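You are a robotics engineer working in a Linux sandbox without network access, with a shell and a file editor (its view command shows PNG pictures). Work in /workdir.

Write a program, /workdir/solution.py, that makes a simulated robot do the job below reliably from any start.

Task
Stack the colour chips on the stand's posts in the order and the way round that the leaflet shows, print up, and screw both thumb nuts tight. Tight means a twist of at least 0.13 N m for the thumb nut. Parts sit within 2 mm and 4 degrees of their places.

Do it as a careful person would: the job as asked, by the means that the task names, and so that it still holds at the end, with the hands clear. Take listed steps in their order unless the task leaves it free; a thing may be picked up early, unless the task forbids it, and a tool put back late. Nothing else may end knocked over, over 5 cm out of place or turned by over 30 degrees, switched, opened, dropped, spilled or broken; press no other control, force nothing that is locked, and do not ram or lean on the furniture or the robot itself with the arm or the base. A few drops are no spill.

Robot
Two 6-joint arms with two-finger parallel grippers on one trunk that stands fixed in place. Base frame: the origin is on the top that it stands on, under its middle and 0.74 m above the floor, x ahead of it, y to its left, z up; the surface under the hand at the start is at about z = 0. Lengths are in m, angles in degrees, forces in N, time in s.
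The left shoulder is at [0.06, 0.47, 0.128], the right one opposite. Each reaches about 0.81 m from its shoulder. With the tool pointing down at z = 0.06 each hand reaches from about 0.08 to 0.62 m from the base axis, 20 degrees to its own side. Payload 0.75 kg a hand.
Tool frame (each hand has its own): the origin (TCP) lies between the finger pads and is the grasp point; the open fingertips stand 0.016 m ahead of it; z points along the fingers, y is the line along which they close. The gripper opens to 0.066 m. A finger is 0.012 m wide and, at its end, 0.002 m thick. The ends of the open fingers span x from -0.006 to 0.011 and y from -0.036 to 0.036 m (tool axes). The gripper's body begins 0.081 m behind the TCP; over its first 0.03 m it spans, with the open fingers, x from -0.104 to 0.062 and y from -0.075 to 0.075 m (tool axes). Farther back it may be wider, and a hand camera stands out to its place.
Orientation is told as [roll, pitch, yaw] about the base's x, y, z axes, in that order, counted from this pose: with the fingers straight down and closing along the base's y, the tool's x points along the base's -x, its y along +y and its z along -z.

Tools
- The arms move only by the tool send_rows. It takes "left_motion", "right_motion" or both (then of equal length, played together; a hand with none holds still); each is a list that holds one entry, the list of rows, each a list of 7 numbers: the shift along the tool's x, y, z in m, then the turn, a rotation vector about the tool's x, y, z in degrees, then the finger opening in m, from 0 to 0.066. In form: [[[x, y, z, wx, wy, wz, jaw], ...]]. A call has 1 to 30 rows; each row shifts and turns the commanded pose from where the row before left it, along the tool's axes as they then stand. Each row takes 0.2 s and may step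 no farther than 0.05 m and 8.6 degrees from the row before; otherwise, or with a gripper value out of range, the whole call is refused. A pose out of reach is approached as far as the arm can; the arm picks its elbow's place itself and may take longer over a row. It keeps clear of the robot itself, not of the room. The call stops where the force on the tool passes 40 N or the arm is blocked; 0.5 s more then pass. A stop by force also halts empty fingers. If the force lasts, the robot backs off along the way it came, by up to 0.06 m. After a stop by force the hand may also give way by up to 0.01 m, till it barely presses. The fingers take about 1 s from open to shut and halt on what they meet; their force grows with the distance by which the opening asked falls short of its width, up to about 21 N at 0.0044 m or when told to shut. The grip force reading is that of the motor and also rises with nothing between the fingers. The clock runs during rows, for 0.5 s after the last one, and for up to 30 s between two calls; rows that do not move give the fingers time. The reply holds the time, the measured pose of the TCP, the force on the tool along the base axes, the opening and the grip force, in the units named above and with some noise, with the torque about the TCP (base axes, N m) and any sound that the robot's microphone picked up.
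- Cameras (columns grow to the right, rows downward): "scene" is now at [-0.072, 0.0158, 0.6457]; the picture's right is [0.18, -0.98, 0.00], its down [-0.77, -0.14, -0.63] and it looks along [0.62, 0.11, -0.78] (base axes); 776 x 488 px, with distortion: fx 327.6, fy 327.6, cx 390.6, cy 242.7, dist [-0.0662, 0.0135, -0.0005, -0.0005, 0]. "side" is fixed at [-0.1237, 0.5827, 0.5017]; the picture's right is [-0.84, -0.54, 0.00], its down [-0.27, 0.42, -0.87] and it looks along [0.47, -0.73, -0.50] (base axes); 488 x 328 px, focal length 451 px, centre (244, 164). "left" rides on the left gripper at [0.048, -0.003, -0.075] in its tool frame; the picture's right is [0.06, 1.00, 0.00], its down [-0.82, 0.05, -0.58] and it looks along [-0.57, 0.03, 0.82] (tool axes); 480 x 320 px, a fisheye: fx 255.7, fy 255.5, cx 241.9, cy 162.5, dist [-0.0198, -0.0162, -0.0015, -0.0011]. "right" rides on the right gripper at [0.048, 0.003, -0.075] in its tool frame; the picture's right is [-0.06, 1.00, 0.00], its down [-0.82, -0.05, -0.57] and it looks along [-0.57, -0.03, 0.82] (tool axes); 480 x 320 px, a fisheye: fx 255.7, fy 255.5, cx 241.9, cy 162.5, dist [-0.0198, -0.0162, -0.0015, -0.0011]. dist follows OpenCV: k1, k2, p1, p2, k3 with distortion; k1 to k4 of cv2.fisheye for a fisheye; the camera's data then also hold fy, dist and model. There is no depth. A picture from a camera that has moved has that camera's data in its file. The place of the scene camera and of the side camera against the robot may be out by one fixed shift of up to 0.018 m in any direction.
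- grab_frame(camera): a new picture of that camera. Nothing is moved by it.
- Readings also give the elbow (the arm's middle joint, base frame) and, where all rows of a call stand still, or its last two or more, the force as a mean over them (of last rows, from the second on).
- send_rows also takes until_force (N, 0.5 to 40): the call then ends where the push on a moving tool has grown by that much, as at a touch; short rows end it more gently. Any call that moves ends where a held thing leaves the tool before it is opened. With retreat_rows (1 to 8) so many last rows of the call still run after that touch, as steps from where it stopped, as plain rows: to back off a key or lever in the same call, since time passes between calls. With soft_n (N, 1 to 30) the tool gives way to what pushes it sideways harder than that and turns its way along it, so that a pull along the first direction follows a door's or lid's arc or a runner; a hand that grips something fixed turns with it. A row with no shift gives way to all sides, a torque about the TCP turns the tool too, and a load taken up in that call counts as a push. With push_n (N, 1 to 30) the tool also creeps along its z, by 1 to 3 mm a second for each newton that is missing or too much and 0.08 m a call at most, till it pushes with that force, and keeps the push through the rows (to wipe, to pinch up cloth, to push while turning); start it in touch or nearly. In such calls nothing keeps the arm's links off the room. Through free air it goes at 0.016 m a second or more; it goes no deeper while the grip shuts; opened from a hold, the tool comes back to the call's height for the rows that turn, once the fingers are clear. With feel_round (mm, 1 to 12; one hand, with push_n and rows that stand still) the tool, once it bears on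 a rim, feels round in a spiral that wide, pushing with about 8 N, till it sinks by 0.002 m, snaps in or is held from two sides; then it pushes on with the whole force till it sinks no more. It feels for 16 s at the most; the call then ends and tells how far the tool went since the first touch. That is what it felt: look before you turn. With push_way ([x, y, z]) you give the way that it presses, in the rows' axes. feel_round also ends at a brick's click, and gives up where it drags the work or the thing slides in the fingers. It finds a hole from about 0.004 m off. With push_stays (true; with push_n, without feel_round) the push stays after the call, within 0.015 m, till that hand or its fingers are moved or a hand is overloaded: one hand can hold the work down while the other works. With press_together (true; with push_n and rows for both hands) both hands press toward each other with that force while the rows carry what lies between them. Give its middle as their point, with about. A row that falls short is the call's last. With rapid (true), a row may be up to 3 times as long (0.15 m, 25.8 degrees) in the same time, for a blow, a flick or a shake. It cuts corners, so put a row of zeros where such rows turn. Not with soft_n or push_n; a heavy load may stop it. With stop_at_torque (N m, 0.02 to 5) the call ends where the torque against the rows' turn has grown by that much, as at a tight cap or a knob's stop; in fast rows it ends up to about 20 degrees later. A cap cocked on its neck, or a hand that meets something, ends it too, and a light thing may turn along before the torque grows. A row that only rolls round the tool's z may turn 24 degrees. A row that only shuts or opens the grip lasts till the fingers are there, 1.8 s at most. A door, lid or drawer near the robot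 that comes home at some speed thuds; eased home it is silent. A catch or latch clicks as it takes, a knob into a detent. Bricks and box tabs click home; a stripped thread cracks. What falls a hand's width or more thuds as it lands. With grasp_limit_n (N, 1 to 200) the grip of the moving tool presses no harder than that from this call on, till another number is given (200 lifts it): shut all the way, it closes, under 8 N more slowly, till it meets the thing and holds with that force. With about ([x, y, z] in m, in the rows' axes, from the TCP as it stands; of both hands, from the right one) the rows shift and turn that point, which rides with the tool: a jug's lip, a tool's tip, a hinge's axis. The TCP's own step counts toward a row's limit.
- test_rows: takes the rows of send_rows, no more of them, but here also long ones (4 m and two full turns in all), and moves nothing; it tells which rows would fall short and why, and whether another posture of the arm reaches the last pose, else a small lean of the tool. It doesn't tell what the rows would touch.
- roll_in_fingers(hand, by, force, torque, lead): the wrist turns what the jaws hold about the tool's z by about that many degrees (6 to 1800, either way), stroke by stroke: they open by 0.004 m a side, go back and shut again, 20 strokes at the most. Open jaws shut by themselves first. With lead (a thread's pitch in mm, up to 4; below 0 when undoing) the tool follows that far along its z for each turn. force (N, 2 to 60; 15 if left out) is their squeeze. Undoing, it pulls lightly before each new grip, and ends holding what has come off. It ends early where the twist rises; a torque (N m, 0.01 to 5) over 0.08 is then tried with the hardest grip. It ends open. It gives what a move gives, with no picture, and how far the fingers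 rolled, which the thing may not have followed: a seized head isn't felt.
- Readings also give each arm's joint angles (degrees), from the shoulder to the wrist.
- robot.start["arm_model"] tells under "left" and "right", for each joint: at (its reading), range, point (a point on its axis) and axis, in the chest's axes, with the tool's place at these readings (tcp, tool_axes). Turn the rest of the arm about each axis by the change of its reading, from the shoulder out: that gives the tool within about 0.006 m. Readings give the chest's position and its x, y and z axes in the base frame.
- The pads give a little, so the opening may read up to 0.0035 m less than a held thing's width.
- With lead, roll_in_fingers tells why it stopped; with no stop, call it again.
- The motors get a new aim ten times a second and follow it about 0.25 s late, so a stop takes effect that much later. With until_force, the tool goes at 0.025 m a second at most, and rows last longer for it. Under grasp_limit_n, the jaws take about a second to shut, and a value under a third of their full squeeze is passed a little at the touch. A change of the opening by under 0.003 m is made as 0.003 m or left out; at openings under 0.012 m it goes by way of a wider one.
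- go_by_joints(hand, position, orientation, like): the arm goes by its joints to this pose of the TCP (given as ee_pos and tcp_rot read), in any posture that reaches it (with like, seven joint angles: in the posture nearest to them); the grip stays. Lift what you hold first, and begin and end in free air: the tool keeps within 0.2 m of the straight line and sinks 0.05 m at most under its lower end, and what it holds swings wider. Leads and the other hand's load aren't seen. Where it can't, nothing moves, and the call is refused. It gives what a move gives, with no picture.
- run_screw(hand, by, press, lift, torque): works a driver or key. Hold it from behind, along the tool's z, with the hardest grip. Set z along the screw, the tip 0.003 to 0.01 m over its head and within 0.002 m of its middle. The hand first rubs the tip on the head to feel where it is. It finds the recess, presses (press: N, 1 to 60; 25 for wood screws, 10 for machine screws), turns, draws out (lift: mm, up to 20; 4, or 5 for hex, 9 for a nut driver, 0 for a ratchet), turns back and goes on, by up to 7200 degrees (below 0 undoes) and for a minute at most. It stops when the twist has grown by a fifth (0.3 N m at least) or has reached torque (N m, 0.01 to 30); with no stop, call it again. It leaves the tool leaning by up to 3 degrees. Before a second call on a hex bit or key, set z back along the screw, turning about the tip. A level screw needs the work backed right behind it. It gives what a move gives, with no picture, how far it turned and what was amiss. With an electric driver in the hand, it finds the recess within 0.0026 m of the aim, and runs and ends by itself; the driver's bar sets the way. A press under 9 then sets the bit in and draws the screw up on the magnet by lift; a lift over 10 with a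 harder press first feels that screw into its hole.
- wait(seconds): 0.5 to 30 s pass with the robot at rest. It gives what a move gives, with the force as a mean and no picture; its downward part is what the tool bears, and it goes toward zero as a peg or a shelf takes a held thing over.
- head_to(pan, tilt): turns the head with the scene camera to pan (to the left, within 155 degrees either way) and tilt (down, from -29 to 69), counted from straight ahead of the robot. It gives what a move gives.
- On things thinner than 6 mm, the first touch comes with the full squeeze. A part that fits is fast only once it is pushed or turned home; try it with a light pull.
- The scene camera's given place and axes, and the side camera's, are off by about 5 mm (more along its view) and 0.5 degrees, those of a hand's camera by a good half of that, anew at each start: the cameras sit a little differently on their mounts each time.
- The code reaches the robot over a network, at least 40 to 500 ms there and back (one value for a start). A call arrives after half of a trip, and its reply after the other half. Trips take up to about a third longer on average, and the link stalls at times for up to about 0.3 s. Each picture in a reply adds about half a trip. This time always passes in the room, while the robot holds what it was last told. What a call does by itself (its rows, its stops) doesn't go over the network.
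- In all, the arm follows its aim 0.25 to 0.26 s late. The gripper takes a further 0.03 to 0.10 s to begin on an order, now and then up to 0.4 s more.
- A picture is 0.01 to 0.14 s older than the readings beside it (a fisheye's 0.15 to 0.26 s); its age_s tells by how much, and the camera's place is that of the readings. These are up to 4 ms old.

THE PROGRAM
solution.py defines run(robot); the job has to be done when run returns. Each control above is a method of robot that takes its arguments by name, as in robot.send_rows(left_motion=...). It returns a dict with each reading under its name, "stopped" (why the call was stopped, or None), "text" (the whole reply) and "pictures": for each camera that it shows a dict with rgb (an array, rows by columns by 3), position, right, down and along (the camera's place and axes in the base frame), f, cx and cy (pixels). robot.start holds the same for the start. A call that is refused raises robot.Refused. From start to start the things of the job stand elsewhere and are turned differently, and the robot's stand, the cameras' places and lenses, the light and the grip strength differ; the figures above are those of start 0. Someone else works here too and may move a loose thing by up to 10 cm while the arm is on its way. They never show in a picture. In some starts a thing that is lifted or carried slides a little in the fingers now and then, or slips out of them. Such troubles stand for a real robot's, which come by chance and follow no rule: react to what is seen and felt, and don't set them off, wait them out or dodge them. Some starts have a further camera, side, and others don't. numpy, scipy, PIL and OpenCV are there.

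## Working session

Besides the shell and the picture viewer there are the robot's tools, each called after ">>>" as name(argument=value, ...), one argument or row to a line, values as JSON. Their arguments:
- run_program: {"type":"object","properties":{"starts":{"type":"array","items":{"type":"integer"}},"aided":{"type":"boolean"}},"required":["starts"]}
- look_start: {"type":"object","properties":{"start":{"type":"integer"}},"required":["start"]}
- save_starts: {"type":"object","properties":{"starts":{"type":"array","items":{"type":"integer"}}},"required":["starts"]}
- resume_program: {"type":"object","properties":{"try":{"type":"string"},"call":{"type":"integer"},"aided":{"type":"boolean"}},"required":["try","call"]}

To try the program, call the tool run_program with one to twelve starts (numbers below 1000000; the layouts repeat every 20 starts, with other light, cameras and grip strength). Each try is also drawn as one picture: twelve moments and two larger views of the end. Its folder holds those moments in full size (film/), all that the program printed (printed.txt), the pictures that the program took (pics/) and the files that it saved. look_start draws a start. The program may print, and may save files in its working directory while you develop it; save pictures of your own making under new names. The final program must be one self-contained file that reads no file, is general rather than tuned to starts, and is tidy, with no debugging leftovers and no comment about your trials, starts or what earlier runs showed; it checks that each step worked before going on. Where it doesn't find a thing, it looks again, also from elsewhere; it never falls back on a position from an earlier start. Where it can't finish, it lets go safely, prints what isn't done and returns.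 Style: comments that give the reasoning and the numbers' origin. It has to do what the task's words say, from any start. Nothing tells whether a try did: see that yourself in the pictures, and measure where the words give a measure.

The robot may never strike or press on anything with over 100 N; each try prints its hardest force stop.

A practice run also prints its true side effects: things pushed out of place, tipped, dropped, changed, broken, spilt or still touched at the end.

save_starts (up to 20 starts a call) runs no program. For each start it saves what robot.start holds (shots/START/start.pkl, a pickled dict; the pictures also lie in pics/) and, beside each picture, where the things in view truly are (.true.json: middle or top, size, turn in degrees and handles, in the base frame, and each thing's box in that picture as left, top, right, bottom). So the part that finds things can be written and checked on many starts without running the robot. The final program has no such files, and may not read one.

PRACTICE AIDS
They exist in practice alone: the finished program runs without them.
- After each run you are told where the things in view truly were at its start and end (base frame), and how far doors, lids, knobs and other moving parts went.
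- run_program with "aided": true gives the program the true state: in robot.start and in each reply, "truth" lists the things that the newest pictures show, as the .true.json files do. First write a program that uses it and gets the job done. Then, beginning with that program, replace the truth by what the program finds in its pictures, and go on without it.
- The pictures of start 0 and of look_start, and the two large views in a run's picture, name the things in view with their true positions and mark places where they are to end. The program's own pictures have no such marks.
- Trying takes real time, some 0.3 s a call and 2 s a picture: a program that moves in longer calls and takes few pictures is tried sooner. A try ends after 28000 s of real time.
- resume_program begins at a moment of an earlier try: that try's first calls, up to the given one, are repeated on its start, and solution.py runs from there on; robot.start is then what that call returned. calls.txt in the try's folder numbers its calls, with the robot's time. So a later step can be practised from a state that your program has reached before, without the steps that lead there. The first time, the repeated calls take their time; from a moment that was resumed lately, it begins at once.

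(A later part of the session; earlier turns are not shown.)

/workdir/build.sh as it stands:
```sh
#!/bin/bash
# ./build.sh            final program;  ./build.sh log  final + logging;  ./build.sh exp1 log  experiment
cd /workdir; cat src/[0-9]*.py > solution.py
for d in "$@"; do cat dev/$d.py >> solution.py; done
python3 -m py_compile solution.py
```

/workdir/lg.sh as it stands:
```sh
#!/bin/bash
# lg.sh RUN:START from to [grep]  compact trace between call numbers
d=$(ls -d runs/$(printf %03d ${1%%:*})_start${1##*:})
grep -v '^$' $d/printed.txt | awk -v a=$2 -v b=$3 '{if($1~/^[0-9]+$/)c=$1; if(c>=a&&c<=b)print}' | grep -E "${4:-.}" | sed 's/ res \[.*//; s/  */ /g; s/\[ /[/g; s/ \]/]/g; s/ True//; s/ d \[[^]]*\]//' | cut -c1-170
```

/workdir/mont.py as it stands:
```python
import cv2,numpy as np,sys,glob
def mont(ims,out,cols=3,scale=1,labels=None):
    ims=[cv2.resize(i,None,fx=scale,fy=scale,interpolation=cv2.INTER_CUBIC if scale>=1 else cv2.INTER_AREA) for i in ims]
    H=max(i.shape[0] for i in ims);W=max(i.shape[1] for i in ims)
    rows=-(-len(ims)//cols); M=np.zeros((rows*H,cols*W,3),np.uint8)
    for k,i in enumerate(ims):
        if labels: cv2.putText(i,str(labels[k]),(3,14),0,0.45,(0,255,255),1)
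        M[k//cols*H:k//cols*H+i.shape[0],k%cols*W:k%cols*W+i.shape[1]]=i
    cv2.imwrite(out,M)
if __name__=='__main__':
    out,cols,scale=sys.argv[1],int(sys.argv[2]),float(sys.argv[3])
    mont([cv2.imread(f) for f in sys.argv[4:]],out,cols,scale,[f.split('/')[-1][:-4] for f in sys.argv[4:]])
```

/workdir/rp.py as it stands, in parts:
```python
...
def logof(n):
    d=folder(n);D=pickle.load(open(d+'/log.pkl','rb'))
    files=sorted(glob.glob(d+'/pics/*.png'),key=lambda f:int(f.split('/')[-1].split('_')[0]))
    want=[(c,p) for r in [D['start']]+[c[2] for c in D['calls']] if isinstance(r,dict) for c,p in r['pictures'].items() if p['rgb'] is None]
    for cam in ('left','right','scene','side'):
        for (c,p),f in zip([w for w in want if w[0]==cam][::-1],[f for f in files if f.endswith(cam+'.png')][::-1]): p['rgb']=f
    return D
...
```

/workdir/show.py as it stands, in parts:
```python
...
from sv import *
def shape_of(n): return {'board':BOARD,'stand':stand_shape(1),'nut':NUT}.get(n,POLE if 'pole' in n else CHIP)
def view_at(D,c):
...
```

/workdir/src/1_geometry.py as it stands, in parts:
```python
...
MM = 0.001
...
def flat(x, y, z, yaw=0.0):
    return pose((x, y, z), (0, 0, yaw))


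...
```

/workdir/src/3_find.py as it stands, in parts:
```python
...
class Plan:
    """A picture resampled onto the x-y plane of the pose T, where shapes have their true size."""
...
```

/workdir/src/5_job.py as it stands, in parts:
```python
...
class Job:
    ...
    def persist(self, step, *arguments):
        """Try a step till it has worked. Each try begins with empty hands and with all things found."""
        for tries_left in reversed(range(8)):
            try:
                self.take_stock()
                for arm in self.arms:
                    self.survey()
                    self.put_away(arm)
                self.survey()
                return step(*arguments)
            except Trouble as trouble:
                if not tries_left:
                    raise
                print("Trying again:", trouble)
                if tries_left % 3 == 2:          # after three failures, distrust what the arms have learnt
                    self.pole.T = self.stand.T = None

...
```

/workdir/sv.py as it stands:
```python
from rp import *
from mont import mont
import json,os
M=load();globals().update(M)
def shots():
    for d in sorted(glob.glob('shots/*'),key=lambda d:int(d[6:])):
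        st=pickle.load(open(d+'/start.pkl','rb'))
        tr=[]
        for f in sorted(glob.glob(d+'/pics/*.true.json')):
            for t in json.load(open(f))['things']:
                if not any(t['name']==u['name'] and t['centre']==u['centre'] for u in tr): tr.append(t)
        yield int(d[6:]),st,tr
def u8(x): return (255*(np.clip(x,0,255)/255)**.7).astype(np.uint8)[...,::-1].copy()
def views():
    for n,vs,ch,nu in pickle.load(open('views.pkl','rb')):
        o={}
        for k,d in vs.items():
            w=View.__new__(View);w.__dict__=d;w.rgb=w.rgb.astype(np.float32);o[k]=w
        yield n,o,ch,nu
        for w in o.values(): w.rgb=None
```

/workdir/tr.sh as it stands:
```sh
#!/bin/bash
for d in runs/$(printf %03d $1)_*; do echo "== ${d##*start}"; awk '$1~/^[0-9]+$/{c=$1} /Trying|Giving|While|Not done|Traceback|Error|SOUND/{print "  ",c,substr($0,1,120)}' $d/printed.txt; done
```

>>> run_program(
  starts=[0,2,7,8,9,12],
)

```text
start 0: the program ran to its end; ended at 497 s after 241 calls; force stops 0; side effects: none; picture: runs/018_start0/film.png
truly, at the start (base frame, m): black chip middle [0.408, 0.131, 0.018], turned -90.0 degrees; brown chip middle [0.28, -0.167, 0.018], turned -90.0 degrees; red chip middle [0.408, -0.315, 0.018], turned -90.0 degrees; orange chip middle [0.28, 0.057, 0.018], turned -90.0 degrees; yellow chip middle [0.28, -0.315, 0.018], turned -90.0 degrees; green chip middle [0.408, 0.205, 0.018], turned -90.0 degrees; teal chip middle [0.28, 0.131, 0.018], turned -90.0 degrees; blue chip middle [0.408, -0.167, 0.018], turned -90.0 degrees; purple chip middle [0.28, -0.241, 0.018], turned -90.0 degrees; pink chip middle [0.28, 0.205, 0.018], turned -90.0 degrees; cover chip middle [0.408, 0.057, 0.018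], turned -90.0 degrees; thumb nut middle [0.156, -0.011, 0.007], turned -42.0 degrees; thumb nut middle [0.133, -0.103, 0.007], turned -28.0 degrees; chip stand middle [0.332, -0.055, 0.041], turned -90.0 degrees; kit board middle [0.345, -0.055, 0.008], turned -90.0 degrees; teal t-shirt middle [0.447, 0.468, 0.044], its own corners (two of the hem, then the upper outer ends) [[0.353, 0.46, 0.004], [0.457, 0.487, 0.002], [0.366, 0.339, 0.012], [0.378, 0.528, 0.001]], the middle of its top edge [0.557, 0.436, 0.004], 12% lying open
truly, at the end (base frame, m): black chip middle [0.336, -0.055, 0.032], turned -90.0 degrees; brown chip middle [0.303, -0.147, 0.017], turned -105.0 degrees; red chip middle [0.408, -0.315, 0.018], turned -90.0 degrees; orange chip middle [0.408, -0.239, 0.018], turned -90.0 degrees; yellow chip middle [0.28, -0.315, 0.018], turned -90.0 degrees; green chip middle [0.408, 0.205, 0.018], turned -90.0 degrees; teal chip middle [0.28, 0.131, 0.018], turned -90.0 degrees; blue chip middle [0.408, -0.167, 0.018], turned -90.0 degrees; purple chip middle [0.28, -0.241, 0.018], turned -90.0 degrees; pink chip middle [0.28, 0.205, 0.018], turned -90.0 degrees; cover chip middle [0.408, 0.057, 0.018], turned -90.0 degrees; thumb nut middle [0.156, -0.011, 0.007], turned -42.0 degrees; thumb nut middle [0.14, -0.045, 0.007], turned 17.0 degrees; teal t-shirt middle [0.447, 0.468, 0.044], its own corners (two of the hem, then the upper outer ends) [[0.353, 0.46, 0.004], [0.457, 0.487, 0.002], [0.366, 0.339, 0.012], [0.378, 0.528, 0.001]], the middle of its top edge [0.557, 0.436, 0.004], 12% lying open; chip stand middle [0.332, -0.055, 0.041], turned -90.0 degrees

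start 2: the program ran to its end; ended at 566 s after 297 calls; force stops 0; side effects: none; picture: runs/018_start2/film.png
truly, at the start (base frame, m): black chip middle [0.408, 0.081, 0.018], turned -90.0 degrees; brown chip middle [0.28, -0.217, 0.018], turned -90.0 degrees; red chip middle [0.408, -0.365, 0.018], turned -90.0 degrees; orange chip middle [0.28, 0.007, 0.018], turned -90.0 degrees; yellow chip middle [0.28, -0.365, 0.018], turned -90.0 degrees; green chip middle [0.408, 0.155, 0.018], turned -90.0 degrees; teal chip middle [0.28, 0.081, 0.018], turned -90.0 degrees; blue chip middle [0.408, -0.217, 0.018], turned -90.0 degrees; purple chip middle [0.28, -0.291, 0.018], turned -90.0 degrees; pink chip middle [0.28, 0.155, 0.018], turned -90.0 degrees; cover chip middle [0.408, 0.007, 0.018], turned -90.0 degrees; thumb nut middle [0.154, -0.076, 0.007], turned 104.0 degrees; thumb nut middle [0.15, -0.14, 0.007], turned 59.0 degrees; chip stand middle [0.332, -0.105, 0.041], turned -90.0 degrees; kit board middle [0.345, -0.105, 0.008], turned -90.0 degrees; colour chip leaflet middle [0.609, -0.094, 0.133], turned -92.0 degrees
truly, at the end (base frame, m): black chip middle [0.336, -0.105, 0.032], turned -90.0 degrees; brown chip middle [0.336, -0.106, 0.035], turned -90.0 degrees; red chip middle [0.337, -0.104, 0.038], turned -90.0 degrees; orange chip middle [0.336, -0.105, 0.041], turned -90.0 degrees; yellow chip middle [0.28, -0.365, 0.018], turned -90.0 degrees; green chip middle [0.408, 0.155, 0.018], turned -90.0 degrees; teal chip middle [0.28, 0.081, 0.018], turned -90.0 degrees; blue chip middle [0.408, -0.217, 0.018], turned -90.0 degrees; purple chip middle [0.28, -0.291, 0.018], turned -90.0 degrees; pink chip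 middle [0.28, 0.155, 0.018], turned -90.0 degrees; cover chip middle [0.408, 0.007, 0.018], turned -90.0 degrees; thumb nut middle [0.154, -0.076, 0.007], turned 104.0 degrees; thumb nut middle [0.132, -0.184, 0.007], turned -144.0 degrees; teal t-shirt middle [0.447, 0.418, 0.044], its own corners (two of the hem, then the upper outer ends) [[0.353, 0.409, 0.004], [0.457, 0.437, 0.002], [0.366, 0.289, 0.012], [0.378, 0.477, 0.001]], the middle of its top edge [0.557, 0.385, 0.004], 12% lying open; chip stand middle [0.332, -0.105, 0.041], turned -90.0 degrees; kit board middle [0.345, -0.105, 0.008], turned -90.0 degrees

start 7: the program ran to its end; ended at 567 s after 287 calls; force stops 0; side effects: none; picture: runs/018_start7/film.png
truly, at the start (base frame, m): black chip middle [0.358, 0.131, 0.018], turned -90.0 degrees; brown chip middle [0.23, -0.167, 0.018], turned -90.0 degrees; red chip middle [0.358, -0.315, 0.018], turned -90.0 degrees; orange chip middle [0.23, 0.057, 0.018], turned -90.0 degrees; yellow chip middle [0.23, -0.315, 0.018], turned -90.0 degrees; green chip middle [0.358, 0.205, 0.018], turned -90.0 degrees; teal chip middle [0.23, 0.131, 0.018], turned -90.0 degrees; blue chip middle [0.358, -0.167, 0.018], turned -90.0 degrees; purple chip middle [0.23, -0.241, 0.018], turned -90.0 degrees; pink chip middle [0.23, 0.205, 0.018], turned -90.0 degrees; cover chip middle [0.358, 0.057, 0.018], turned -90.0 degrees; thumb nut middle [0.083, -0.089, 0.007], turned -55.0 degrees; thumb nut middle [0.129, -0.261, 0.007], turned -28.0 degrees; chip stand middle [0.282, -0.055, 0.041], turned -90.0 degrees; kit board middle [0.295, -0.055, 0.008], turned -90.0 degrees; colour chip leaflet middle [0.561, -0.085, 0.133],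 turned -91.0 degrees
truly, at the end (base frame, m): black chip middle [0.286, -0.055, 0.032], turned 90.0 degrees; brown chip middle [0.286, -0.055, 0.035], turned -90.0 degrees; red chip middle [0.286, -0.055, 0.038], turned -90.0 degrees; orange chip middle [0.289, -0.12, 0.016], turned -90.0 degrees; yellow chip middle [0.23, -0.315, 0.018], turned -90.0 degrees; green chip middle [0.358, 0.205, 0.018], turned -90.0 degrees; teal chip middle [0.23, 0.131, 0.018], turned -90.0 degrees; blue chip middle [0.358, -0.167, 0.018], turned -90.0 degrees; purple chip middle [0.23, -0.241, 0.018], turned -90.0 degrees; pink chip middle [0.23, 0.205, 0.018], turned -90.0 degrees; cover chip middle [0.358, 0.057, 0.018], turned -90.0 degrees; thumb nut middle [0.269, -0.132, 0.021], turned 37.0 degrees; thumb nut middle [0.121, -0.129, 0.007], turned 73.0 degrees; teal t-shirt middle [0.397, 0.468, 0.044], its own corners (two of the hem, then the upper outer ends) [[0.303, 0.459, 0.004], [0.407, 0.487, 0.002], [0.316, 0.339, 0.012], [0.328, 0.527, 0.001]], the middle of its top edge [0.507, 0.435, 0.004], 12% lying open; chip stand middle [0.282, -0.055, 0.041], turned -90.0 degrees; kit board middle [0.295, -0.055, 0.008], turned -90.0 degrees

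start 8: the program ran to its end; ended at 387 s after 200 calls; force stops 0; side effects: none; picture: runs/018_start8/film.png
truly, at the start (base frame, m): black chip middle [0.408, 0.131, 0.018], turned -90.0 degrees; brown chip middle [0.28, -0.167, 0.018], turned -90.0 degrees; red chip middle [0.408, -0.315, 0.018], turned -90.0 degrees; orange chip middle [0.28, 0.057, 0.018], turned -90.0 degrees; yellow chip middle [0.28, -0.315, 0.018], turned -90.0 degrees; green chip middle [0.408, 0.205, 0.018], turned -90.0 degrees; teal chip middle [0.28, 0.131, 0.018], turned -90.0 degrees; blue chip middle [0.408, -0.167, 0.018], turned -90.0 degrees; purple chip middle [0.28, -0.241, 0.018], turned -90.0 degrees; pink chip middle [0.28, 0.205, 0.018], turned -90.0 degrees; cover chip middle [0.408, 0.057, 0.018], turned -90.0 degrees; thumb nut middle [0.112, -0.021, 0.007], turned 48.0 degrees; thumb nut middle [0.146, -0.11, 0.007], turned -44.0 degrees; chip stand middle [0.332, -0.055, 0.041], turned -90.0 degrees; kit board middle [0.345, -0.055, 0.008], turned -90.0 degrees; teal t-shirt middle [0.447, 0.468, 0.044], its own corners (two of the hem, then the upper outer ends) [[0.353, 0.46, 0.004], [0.457, 0.487, 0.002], [0.366, 0.339, 0.012], [0.378, 0.528, 0.001]], the middle of its top edge [0.557, 0.436, 0.004], 12% lying open
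truly, at the end (base frame, m): black chip middle [0.335, -0.054, 0.032], turned -91.0 degrees; brown chip middle [0.338, -0.119, 0.017], turned -99.0 degrees; red chip middle [0.408, -0.315, 0.018], turned -90.0 degrees; orange chip middle [0.407, -0.239, 0.018], turned -90.0 degrees; yellow chip middle [0.28, -0.315, 0.018], turned -90.0 degrees; green chip middle [0.408, 0.205, 0.018], turned -90.0 degrees; teal chip middle [0.28, 0.131, 0.018], turned -90.0 degrees; blue chip middle [0.408, -0.167, 0.018], turned -90.0 degrees; purple chip middle [0.28, -0.241, 0.018], turned -90.0 degrees; pink chip middle [0.28, 0.205, 0.018], turned -90.0 degrees; cover chip middle [0.408, 0.057, 0.018], turned -90.0 degrees; thumb nut middle [0.292, -0.135, 0.018], turned 38.0 degrees; thumb nut middle [0.304, -0.053, 0.078], turned -134.0 degrees; teal t-shirt middle [0.447, 0.468, 0.044], its own corners (two of the hem, then the upper outer ends) [[0.353, 0.46, 0.004], [0.457, 0.487, 0.002], [0.366, 0.339, 0.012], [0.378, 0.528, 0.001]], the middle of its top edge [0.557, 0.436, 0.004], 12% lying open; chip stand middle [0.331, -0.054, 0.041], turned -91.0 degrees

start 9: the program ran to its end; ended at 511 s after 249 calls; force stops 0; side effects: none; picture: runs/018_start9/film.png
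truly, at the start (base frame, m): black chip middle [0.408, 0.131, 0.018], turned -90.0 degrees; brown chip middle [0.28, -0.167, 0.018], turned -90.0 degrees; red chip middle [0.408, -0.315, 0.018], turned -90.0 degrees; orange chip middle [0.28, 0.057, 0.018], turned -90.0 degrees; yellow chip middle [0.28, -0.315, 0.018], turned -90.0 degrees; green chip middle [0.408, 0.205, 0.018], turned -90.0 degrees; teal chip middle [0.28, 0.131, 0.018], turned -90.0 degrees; blue chip middle [0.408, -0.167, 0.018], turned -90.0 degrees; purple chip middle [0.28, -0.241, 0.018], turned -90.0 degrees; pink chip middle [0.28, 0.205, 0.018], turned -90.0 degrees; cover chip middle [0.408, 0.057, 0.018], turned -90.0 degrees; thumb nut middle [0.142, -0.004, 0.007], turned 116.0 degrees; thumb nut middle [0.152, -0.158, 0.007], turned -43.0 degrees; chip stand middle [0.332, -0.055, 0.041], turned -90.0 degrees; kit board middle [0.345, -0.055, 0.008], turned -90.0 degrees; colour chip leaflet middle [0.609, -0.078, 0.133], turned -93.0 degrees
truly, at the end (base frame, m): black chip middle [0.336, -0.055, 0.032], turned -90.0 degrees; brown chip middle [0.336, -0.056, 0.035], turned -90.0 degrees; red chip middle [0.337, -0.055, 0.038], turned -90.0 degrees; orange chip middle [0.336, -0.055, 0.041], turned -90.0 degrees; yellow chip middle [0.28, -0.315, 0.018], turned -90.0 degrees; green chip middle [0.408, 0.205, 0.018], turned -90.0 degrees; teal chip middle [0.28, 0.131, 0.018], turned -90.0 degrees; blue chip middle [0.408, -0.167, 0.018], turned -90.0 degrees; purple chip middle [0.28, -0.241, 0.018], turned -90.0 degrees; pink chip middle [0.28, 0.205, 0.018], turned -90.0 degrees; cover chip middle [0.408, 0.057, 0.018], turned -90.0 degrees; thumb nut middle [0.142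, -0.004, 0.007], turned 116.0 degrees; thumb nut middle [0.305, -0.055, 0.078], turned -134.0 degrees; teal t-shirt middle [0.447, 0.468, 0.044], its own corners (two of the hem, then the upper outer ends) [[0.353, 0.46, 0.004], [0.457, 0.487, 0.002], [0.366, 0.339, 0.012], [0.378, 0.528, 0.001]], the middle of its top edge [0.557, 0.436, 0.004], 12% lying open; chip stand middle [0.332, -0.055, 0.041], turned -90.0 degrees

start 12: the program ran to its end; ended at 607 s after 333 calls; force stops 0; side effects: none; picture: runs/018_start12/film.png
truly, at the start (base frame, m): black chip middle [0.408, 0.031, 0.018], turned -90.0 degrees; brown chip middle [0.28, -0.267, 0.018], turned -90.0 degrees; red chip middle [0.408, -0.415, 0.018], turned -90.0 degrees; orange chip middle [0.28, -0.043, 0.018], turned -90.0 degrees; yellow chip middle [0.28, -0.415, 0.018], turned -90.0 degrees; green chip middle [0.408, 0.105, 0.018], turned -90.0 degrees; teal chip middle [0.28, 0.031, 0.018], turned -90.0 degrees; blue chip middle [0.408, -0.267, 0.018], turned -90.0 degrees; purple chip middle [0.28, -0.341, 0.018], turned -90.0 degrees; pink chip middle [0.28, 0.105, 0.018], turned -90.0 degrees; cover chip middle [0.408, -0.043, 0.018], turned -90.0 degrees; thumb nut middle [0.12, -0.132, 0.007], turned -122.0 degrees; thumb nut middle [0.174, -0.139, 0.007], turned 133.0 degrees; chip stand middle [0.332, -0.155, 0.041], turned -90.0 degrees; kit board middle [0.345, -0.155, 0.008], turned -90.0 degrees; colour chip leaflet middle [0.613, -0.15, 0.133], turned -91.0 degrees
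truly, at the end (base frame, m): black chip middle [0.336, -0.155, 0.032], turned -90.0 degrees; brown chip middle [0.336, -0.155, 0.035], turned -90.0 degrees; red chip middle [0.337, -0.155, 0.038], turned -90.0 degrees; orange chip middle [0.336, -0.156, 0.041], turned -90.0 degrees; yellow chip middle [0.28, -0.415, 0.018], turned -90.0 degrees; green chip middle [0.408, 0.105, 0.018], turned -90.0 degrees; teal chip middle [0.28, 0.031, 0.018], turned -90.0 degrees; blue chip middle [0.408, -0.267, 0.018], turned -90.0 degrees; purple chip middle [0.28, -0.341, 0.018], turned -90.0 degrees; pink chip middle [0.28, 0.105, 0.018], turned -90.0 degrees; cover chip middle [0.408, -0.043, 0.018], turned -90.0 degrees; thumb nut middle [0.231, -0.223, 0.015], turned 84.0 degrees; thumb nut middle [0.3, -0.248, 0.021], turned -97.0 degrees; teal t-shirt middle [0.447, 0.368, 0.044], its own corners (two of the hem, then the upper outer ends) [[0.353, 0.359, 0.004], [0.457, 0.387, 0.002], [0.366, 0.239, 0.012], [0.378, 0.427, 0.001]], the middle of its top edge [0.557, 0.335, 0.004], 12% lying open; chip stand middle [0.332, -0.155, 0.041], turned -90.0 degrees; kit board middle [0.345, -0.155, 0.008], turned -90.0 degrees
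```

```bash
cd /workdir; sed -i 's/SOUND/DROP/' tr.sh; ./tr.sh 18 | grep -v 'simulated\|Not done' | sed 's/  */ /g; s/Trying again/T/' | cut -c1-100 | awk '{k=$0; sub(/^ *[0-9]+/,"",k); if(k!=p)print; p=k}'; python3 - <<'E'
import cv2,glob
from mont import mont
ims=[]
for s in (0,2,7,8,9,12):
    a=cv2.imread(sorted(glob.glob('runs/018_start%d/film/*'%s))[-1]);h,w=a.shape[:2];ims.append(cv2.resize(a[int(h*.3):int(h*.9),int(w*.25):int(w*.8)],(640,436)))
mont(ims,'v/s.png',3,1)
E
```

```text
== 0
 41 41 92 DROP black [ 62.4 185.7 71.5 0.6 0.5 0.1]
 104 104 225 DROP brown [-40.6 -92. 104.8 -0.2 -0.1 -14.9]
 112 T: no hand can take the brown chip
 117 Giving up on chips no hand can take the brown chip
 157 157 338 DROP nut [-211.1 -49.3 82.5 0. 0.1 0.3]
 170 T: can't get the fingers round the tipped nut
 240 Giving up: can't get the fingers round the tipped nut
== 12
 19 19 44 DROP black [ 63.5 106.2 101.6 -3. 0.1 6.6]
 56 56 114 DROP brown [-10.7 -0.5 104.1 -0.4 -0. 0.1]
 93 93 181 DROP red [ 61.9 -254.6 73.1 1.2 0.3 -0.4]
 127 127 241 DROP orange [-65.4 110.6 60.5 -1.2 -0. -0.3]
 180 180 338 DROP nut [-96.2 -34.7 102.3 -0.3 0.4 -19.3]
 205 205 381 DROP nut [-42.6 -52.3 102.1 -0. 0.7 -25.5]
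 221 T: can't get the fingers round the tipped nut
 332 Giving up: can't get the fingers round the tipped nut
== 2
 41 41 90 DROP black [ 8.9 156.2 104.2 0.6 0.5 -0.4]
 91 91 192 DROP brown [ -65.2 -111.6 54.7 0.2 -0.1 -0.2]
 125 125 257 DROP red [ 62.8 -256.1 108.5 1.3 0.1 -0.3]
 162 162 328 DROP orange [ 62.7 -182.1 73.1 0.7 0.1 -0. ]
 213 T: the right hand: stopped in row 10 (right hand): the held thing left the tool; the commanded 
 226 T: can't get the fingers round the tipped nut
 296 Giving up: can't get the fingers round the tipped nut
== 7
 21 21 48 DROP black [-12.8 53.6 106.1 0.7 -0.2 22.1]
 71 71 149 DROP brown [-26. -76.5 106.6 -0.1 0.3 -25.3]
 109 109 228 DROP red [ 53.4 -235.4 107.9 1.2 0.5 -3. ]
 145 145 297 DROP orange [-10.9 -12.8 105.1 -0.2 -0.1 -4.9]
 153 T: no hand can take the orange chip
 158 Giving up on chips no hand can take the orange chip
 176 T: the nut is no longer where it was
 197 197 402 DROP nut [-34.3 -23.1 104.2 -0.6 0.6 -9.8]
 221 221 448 DROP nut [-169. -117.6 51.8 -0.4 0.2 -0.1]
 242 T: can't get the fingers round the tipped nut
 286 Giving up: can't get the fingers round the tipped nut
== 8
 41 41 87 DROP black [ 9.6 157.3 102.9 0.4 0.4 -0.3]
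 100 100 205 DROP brown [-13.1 -35.4 103.7 -0.2 -0.1 -14.3]
 110 T: no hand can take the brown chip
 115 Giving up on chips no hand can take the brown chip
 138 138 276 DROP nut [-73. -46.2 99.9 -0.4 0.2 -22.4]
 158 158 308 DROP nut [-200. -54. 104.1 0.2 -0.2 0.4]
== 9
 43 43 102 DROP black [-66.1 104.9 46.1 -2.6 -0.8 1. ]
 77 77 173 DROP brown [ -64.6 -111. 63.2 0.4 -0.1 -0.6]
 111 111 242 DROP red [ 62. -256.5 96.1 1.4 0.2 -0.4]
 144 144 309 DROP orange [ 61.9 -186.3 63.6 0.1 0.2 -0.3]
 190 190 399 DROP nut [-192.6 -105.7 72. 0.2 -0.3 0.2]
 211 211 438 DROP nut [-192.4 -107.8 61.2 -0.1 -0.3 0.3]
```

View /workdir/v/s.png

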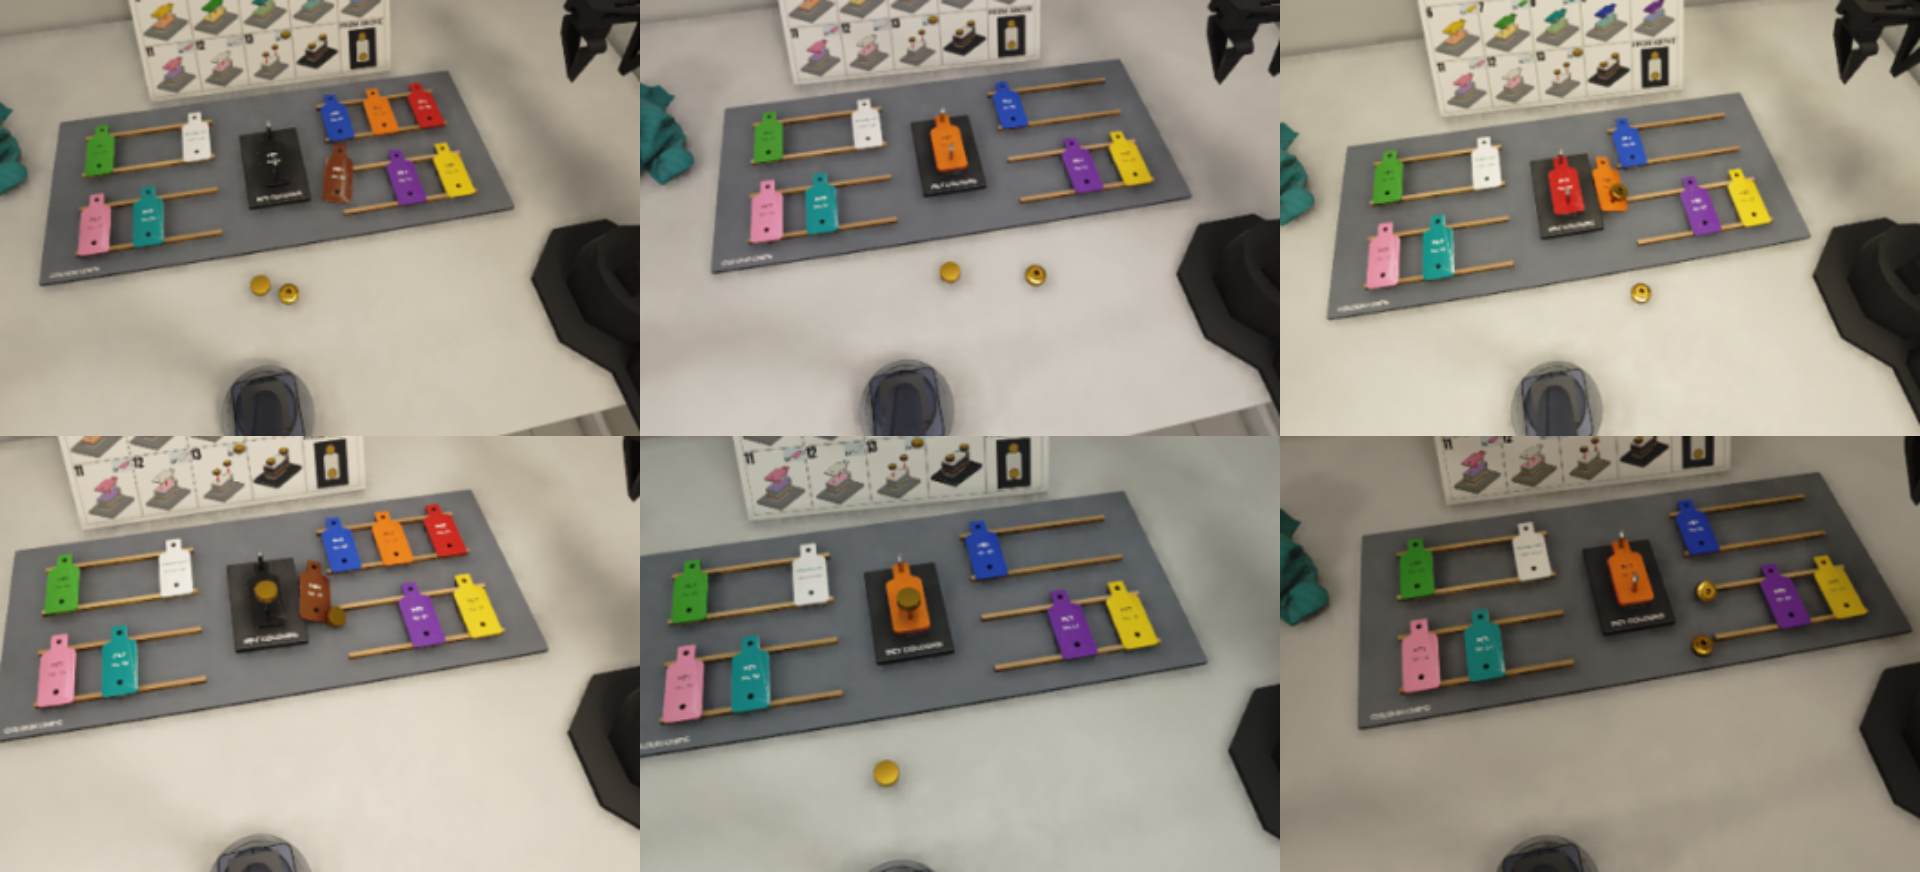

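```bash
cd /workdir; ./lg.sh 18:2 208 226 | cut -c1-150; for s in 0 7 12 8; do ./lg.sh 18:$s 100 999 ' nut \[' | grep -v ' 12\. 0\|TAKE\|DROP' | head -5; done; ./lg.sh 18:7 21 58 | grep -v miss | cut -c1-150
```

```text
 208 412 look r 0.98 tool [-189.6 -28.2 41.2 3.7 -1.3 -0.] stand [-12.9 0.3 -0.] 1.00
 208 412 miss 1.6
 210 417 look r 0.98 tool [-191.2 -28.5 40.4 3.6 -1. 0.1] stand [-12.9 0.2 -0.1] 1.00
 210 417 miss 0.3
 211 420 lower -1.3 F [-2.5, -5.8, 1.7]
 211 420 miss 0.3
 212 422 grip 0 0.025 tool [-192.6 -35.4 17.3 -0.1 -0. 0.1]
 213 422 look r 1.00 tool [-192.6 -35.3 17.5 -0.1 0. 0.1] stand [-12.9 0.2 -0.1] 1.00 held [-2.4 -0.5 -10.3 0. 0. 0.] 0.00
Trying again: the right hand: stopped in row 10 (right hand): the held thing left the tool; the commanded pose is now the measured one
 215 426 grip 0 0.0 tool [-192.1 -36.4 116.5 0.2 -0.2 -0.]
 216 428 grip 0.04 0.0401 tool [-193.7 -35.8 116.4 0.3 0.1 -0.]
 217 429 RESTART [0.07 -0.16 -0.1 -0.1 -0.08 0.09] 9, -0.407, 0.4269]
chest position: [-0.0001, -0.0, 0.128]
chest axes: [[1.0, 0.0, 0.0], [0.0, 1.0, 0.0], [0.0, 0.0, 1.0]]
head pan, tilt: [-9.9, 54.0]
 217 429 FIND_NUT right
 217 429 SCENE_VIEWS
 222 436 look r 0.94 tool [-134.6 -153.2 108.2 -0.3 0.8 50.1] stand [-12.9 0.2 -0.1] 1.00
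 224 441 look r 0.96 tool [-135.3 -5.3 107.3 -1.4 0.3 -49.7] stand [-12.9 0.2 -0.] 1.00
 226 444 look r 0.92 tool [-219.9 -79.3 110.5 -0.3 0.2 0.5] stand [-12.9 0.2 -0.] 1.00
 226 444 nut [-212.2 -79.2 7. -0. -180. -0.] [(2.5, 7.0, 180), (8.3, 7.0, 0), (10.4, 9.7, 35), (10.5, 9.7, 35)]
 226 444 STAND_UP right nut
Trying again: can't get the fingers round the tipped nut
 226 444 FIND_NUT right
 226 444 SCENE_VIEWS
 145 312 nut [-212. -48.8 7. 0. 0. 0.] [(1.1, 7.0, 0), (4.2, 9.7, 35), (4.3, 9.7, 35), (4.3, 9.7, 35)]
 170 360 nut [-205.3 9.1 7. -0. -180. -0.] [(2.6, 7.0, 180), (9.0, 7.0, 0), (11.2, 9.7, 35), (11.3, 9.7, 35)]
 179 377 nut [-205.2 9.2 7. -0. -180. -0.] [(2.7, 7.0, 180), (9.1, 7.0, 0), (11.3, 9.7, 35), (11.4, 9.7, 35)]
 196 409 nut [-205.3 9.3 7. -0. -180. -0.] [(2.5, 7.0, 180), (8.8, 7.0, 0), (11.0, 9.7, 35), (11.0, 9.7, 35)]
 205 426 nut [-205.4 9.2 7. -0. -180. -0.] [(2.4, 7.0, 180), (8.8, 7.0, 0), (11.0, 9.7, 35), (11.0, 9.7, 35)]
 172 349 nut [-165.7 -205.3 7. 0. 0. 0.] [(0.8, 7.0, 0), (3.7, 9.7, 35), (3.8, 9.7, 35), (3.9, 9.7, 35)]
 186 378 nut [-211.8 -33.8 7. 0. 0. 0.] [(1.0, 7.0, 0), (2.9, 9.7, 35), (2.9, 9.7, 35), (2.9, 9.7, 35)]
 209 422 nut [-169. -115.6 7. 0. 0. 0.] [(0.7, 7.0, 0), (3.5, 9.7, 35), (3.8, 9.7, 35), (3.8, 9.7, 35)]
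 242 484 nut [-173.8 -74.8 7. -0. -180. -0.] [(2.3, 7.0, 180), (7.0, 7.0, 0), (9.0, 9.7, 35), (9.2, 9.7, 35)]
 251 500 nut [-173.8 -73.9 7. -0. -180. -0.] [(2.2, 7.0, 180), (6.9, 7.0, 0), (8.9, 9.7, 35), (8.9, 9.7, 35)]
 169 317 nut [-225.3 23.4 7. 0. 0. 0.] [(1.1, 7.0, 0), (3.9, 9.7, 35), (4.1, 9.7, 35), (4.2, 9.7, 35)]
 196 365 nut [-171.4 16.4 7. 0. 0. 0.] [(0.9, 7.0, 0), (4.1, 9.7, 35), (4.2, 9.7, 35), (4.3, 9.7, 35)]
 221 408 nut [-113.9 -67.7 15. -0. -180. -0.] [(3.5, 15.0, 180), (6.0, 15.0, 0), (8.1, 17.7, 35), (8.2, 17.7, 35)]
 242 442 nut [-113.9 -67.8 15. -0. -180. -0.] [(3.6, 15.0, 180), (5.9, 15.0, 0), (8.2, 17.7, 35), (8.3, 17.7, 35)]
 265 485 nut [-113.8 -67.7 15. -0. -180. -0.] [(3.5, 15.0, 180), (6.1, 15.0, 0), (8.4, 17.7, 35), (8.4, 17.7, 35)]
 129 260 nut [-232.9 34. 7. 0. 0. 0.] [(0.7, 7.0, 0), (3.5, 9.7, 35), (3.5, 9.7, 35), (3.7, 9.7, 35)]
 150 294 nut [-198.6 -55.4 7. 0. 0. 0.] [(0.9, 7.0, 0), (3.9, 9.7, 35), (4.0, 9.7, 35), (4.1, 9.7, 35)]
 170 327 nut [-199.9 -55.2 7. 0. 0. 0.] [(0.8, 7.0, 0), (3.8, 9.7, 35), (3.8, 9.7, 35), (3.9, 9.7, 35)]
 21 48 DROP black [-12.8 53.6 106.1 0.7 -0.2 22.1]
 22 49 SOUND thud
Trying again: simulated slip
 23 51 grip 0 0.0 tool [-13.5 52.3 114.6 3.1 -11.4 21.7]
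 24 53 grip 0.04 0.0401 tool [-13. 52.3 114.9 3. -11.5 21.7]
 24 53 SCENE_VIEWS
 27 57 STUDY_CHIP black
 27 57 CALIBRATE right
 29 61 mount 0.8839285714285714 [-4.57 1.22 0.15]
 30 61 look r 0.95 tool [-70.7 -184.4 178.5 -0.6 -1.1 3.1] stand [-13. 0.5 -0.2] 0.92
 32 65 look r 0.96 tool [-51.3 -220.5 140.9 1. -0.6 49.9] stand [-13. 0.4 -0.1] 0.89
 34 70 look r 0.97 tool [-50.2 -150.8 140.8 -0. -0.1 -39.9] stand [-13. 0.5 -0.1] 1.00
 36 74 look r 0.95 tool [-21. 76.9 115.3 -0.4 0. 0.2] stand [-13. 0.4 -0.] 1.00
 36 74 STACK black
 36 74 TAKE right black [-12.6 0. 13.7 0. 180. 0.]
 38 76 look r 0.93 tool [-26.5 76.9 113.6 11.4 3.3 -6.9] stand [-13. 0.4 -0.] 1.00
 40 82 look r 0.95 tool [-24.5 80.2 53.8 14.3 2.1 -5.9] stand [-12.9 0.3 -0.] 1.00
 44 88 lower False 2.0 F [-2.3, -4.4, 11.1]
 45 90 grip 0 0.0411 tool [-25.7 79.4 32.4 12.1 2.9 -6.2]
 46 93 CHECK_STAND right [-20.9 0.3 92.2 0. 179.4 -0.]
 48 95 look r 0.98 tool [-13.9 -72.2 117.4 -0.2 -0.4 -30.3] stand [-13.1 0.5 0.1] 0.97 held [12.3 -0.9 -14.5 0.5 1.1 -2.1] 0.89
 51 102 look r 0.96 tool [-22.1 1.2 101.3 0.5 -1.9 2.] stand [-12.8 0.5 -0.] 1.00 held [12.2 -0.9 -14.4 1.2 1.1 -2.] 0.87
 53 108 look r 0.96 tool [-20.9 0.6 102.8 -0.1 -1.8 1.9] stand [-12.8 0.5 -0.1] 1.00 held [12.2 -0.8 -14.3 0.5 0.9 -1.9] 0.88
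 55 114 look r 0.96 tool [-22.9 3.3 100.8 0.6 -1.3 2.1] stand [-13.2 0.5 -0.1] 1.00 held [12.2 -0.8 -14.4 0.8 1.2 -1.9] 0.84
 57 120 look r 0.96 tool [-21.7 1.3 100.9 0.2 -1.6 1.5] stand [-12.8 0.5 -0.] 1.00 held [12.2 -0.8 -14.4 0.9 1.1 -1.9] 0.87
 58 123 lower -1.8 F [-4.9, -9.3, -0.9]
```

```bash
cd /workdir; ./lg.sh 18:7 58 66 | grep -v miss | cut -c1-150;  ./lg.sh 18:0 108 112 look;  ./lg.sh 18:7 149 153 look;  ./lg.sh 18:8 104 110 look; python3 show.py 18:7 1 36 r48 r63 153 18:0 112 18:8 110 18:2 r222 r226
```

```text
 58 123 lower -1.8 F [-4.9, -9.3, -0.9]
 59 123 look r 0.97 tool [-22.1 0.9 84.6 -1.4 -0.6 1.7] stand [-13.4 0.6 -0.] 1.00 held [12.1 -0.8 -14.4 1.3 1.1 -1.8] 0.74
 60 126 LET_GO right
 61 128 grip 0.058 0.0581 tool [-21.5 1.6 49.1 -1. -0.8 1.8]
 63 130 look r 0.93 tool [-21.1 2.5 114.8 -1. -0.8 2.] stand [-13. 0.5 -0.1] 1.00
 63 130 STACK brown
 63 130 TAKE right brown [2.4 0. 9. 0. 180. 0.]
 65 133 look r 0.96 tool [-60.9 -110.3 117.6 0.9 -0.2 0.3] stand [-13. 0.5 -0.1] 1.00
 112 238 look r 0.97 tool [-43.9 -90.8 115.2 0.3 -0.4 0.2] stand [-13.2 -0.4 -0.1] 1.00
 153 310 look r 0.98 tool [-6.8 -64.5 114.7 0.1 -0.2 -0.2] stand [-13.1 0.8 -0.1] 1.00
 108 217 look r 0.87 tool [-12.5 -2.1 113.3 -0.4 0.2 0.] stand [-13.1 -0.3 -0.1] 0.77
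 110 218 look r 0.90 tool [-13. -62.1 113.2 0.1 0.1 0.] stand [-13.1 -0.3 -0.1] 0.56
```

View /workdir/v/s.png

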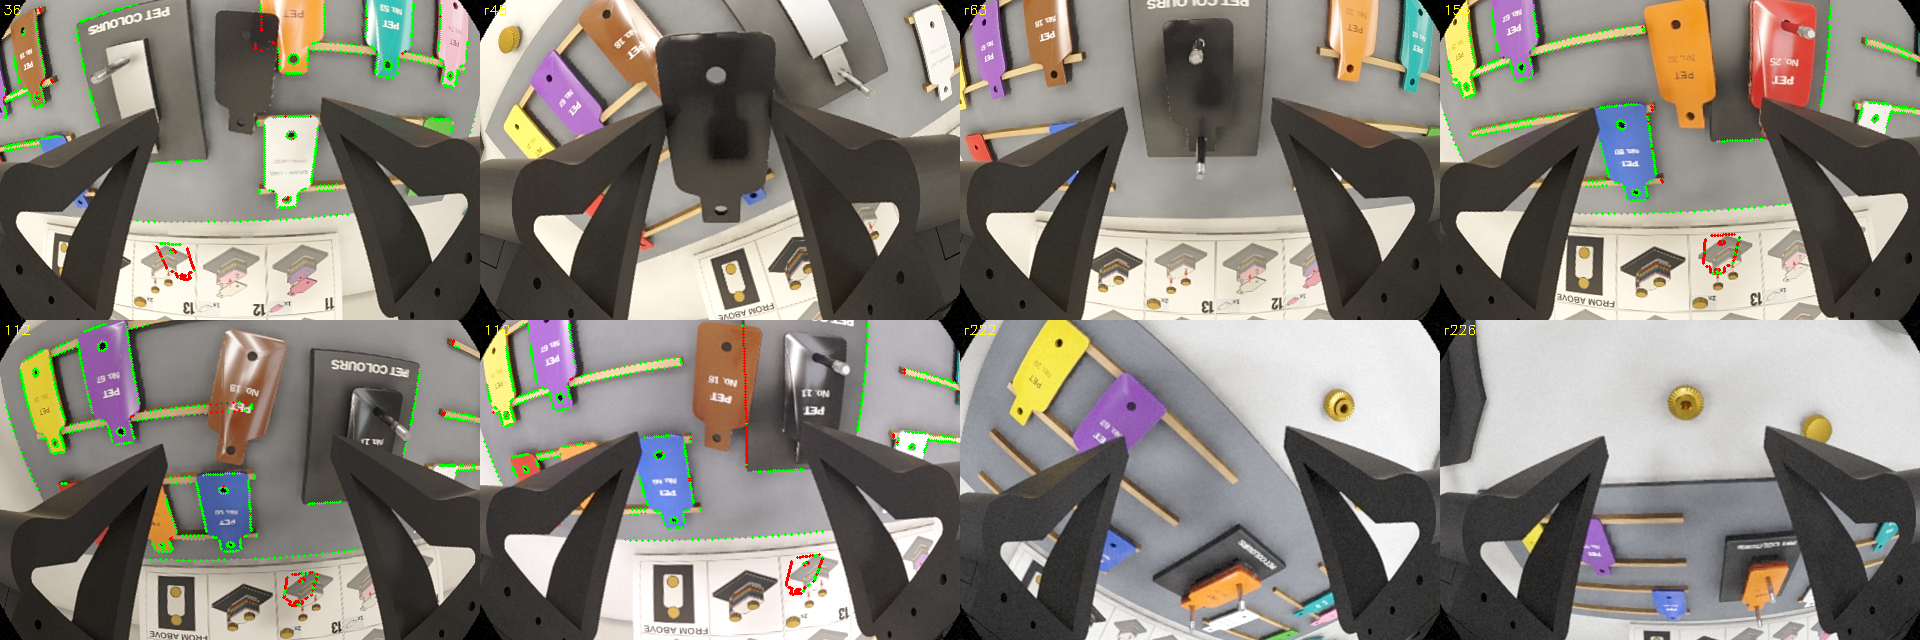

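```bash
cd /workdir; sed -i "s/'nut':NUT}/'nut':NUT,'leaflet':LEAFLET}/" show.py
cat > t41.py <<'E'
from show import *
def lettering(view, T):
    face = Plan(view, T @ flat(2*MM,0,0), (18 * MM, 12 * MM), 0.4 * MM)
    grey = cv2.GaussianBlur(face.rgb, (0, 0), 1)
    stroke = np.ones((1, 21), np.uint8)
    plain = cv2.medianBlur(np.clip(grey,0,255).astype(np.uint8), 15).astype(np.float32)
    d = np.linalg.norm(grey[:, 3:] - grey[:, :-3], axis=2)
    return np.percentile(d[face.shown[:,3:]], 92) if face.shown.mean()>.7 else np.nan, face
R={};ims=[]
for d in sorted(glob.glob('runs/01[678]_*')):
    run='%d:%s'%(int(d[5:8]),d.split('start')[1]);D=logof(run);last=None
    if run=='16:322': continue
    for c,L in D['extra'].items():
        h=L['held'] and L['held'][0]
        if h and h!='nut' and h!=last:
            v,th,held=view_at(D,prev);t=[t for t in th if t.name==h][0]
            s,f=lettering(v,t.T);R.setdefault(h,[]).append((s,run,prev,u8(f.rgb)))
        last,prev=h,c
for h,r in R.items():
    n=len(r);r=sorted([x for x in r if x[0]==x[0]],key=lambda x:x[0]);print(h,n-len(r),[(int(x[0]),x[1]) for x in r[:3]],int(r[len(r)//2][0]));ims+=[x[3] for x in r[:2]]
mont(ims,'v/s.png',11,1.8)
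E
python3 t41.py
```

```text
orange 0 [(20, '16:343'), (20, '17:797'), (22, '18:12')] 27
black 0 [(5, '18:7'), (54, '16:406'), (54, '17:685')] 92
brown 0 [(69, '17:797'), (69, '16:406'), (72, '18:12')] 87
red 0 [(48, '16:406'), (54, '16:385'), (56, '17:711')] 73
yellow 0 [(26, '16:385'), (26, '16:406'), (26, '16:536')] 31
green 0 [(12, '16:301'), (13, '17:643'), (14, '16:406')] 17
teal 0 [(50, '16:301'), (51, '16:536'), (52, '17:622')] 64
blue 0 [(67, '16:343'), (67, '16:536'), (70, '16:301')] 79
purple 0 [(54, '16:406'), (55, '16:343'), (58, '16:536')] 67
pink 0 [(20, '16:301'), (25, '17:818'), (25, '17:643')] 32
white 0 [(33, '17:643'), (34, '17:818'), (34, '16:343')] 40
```

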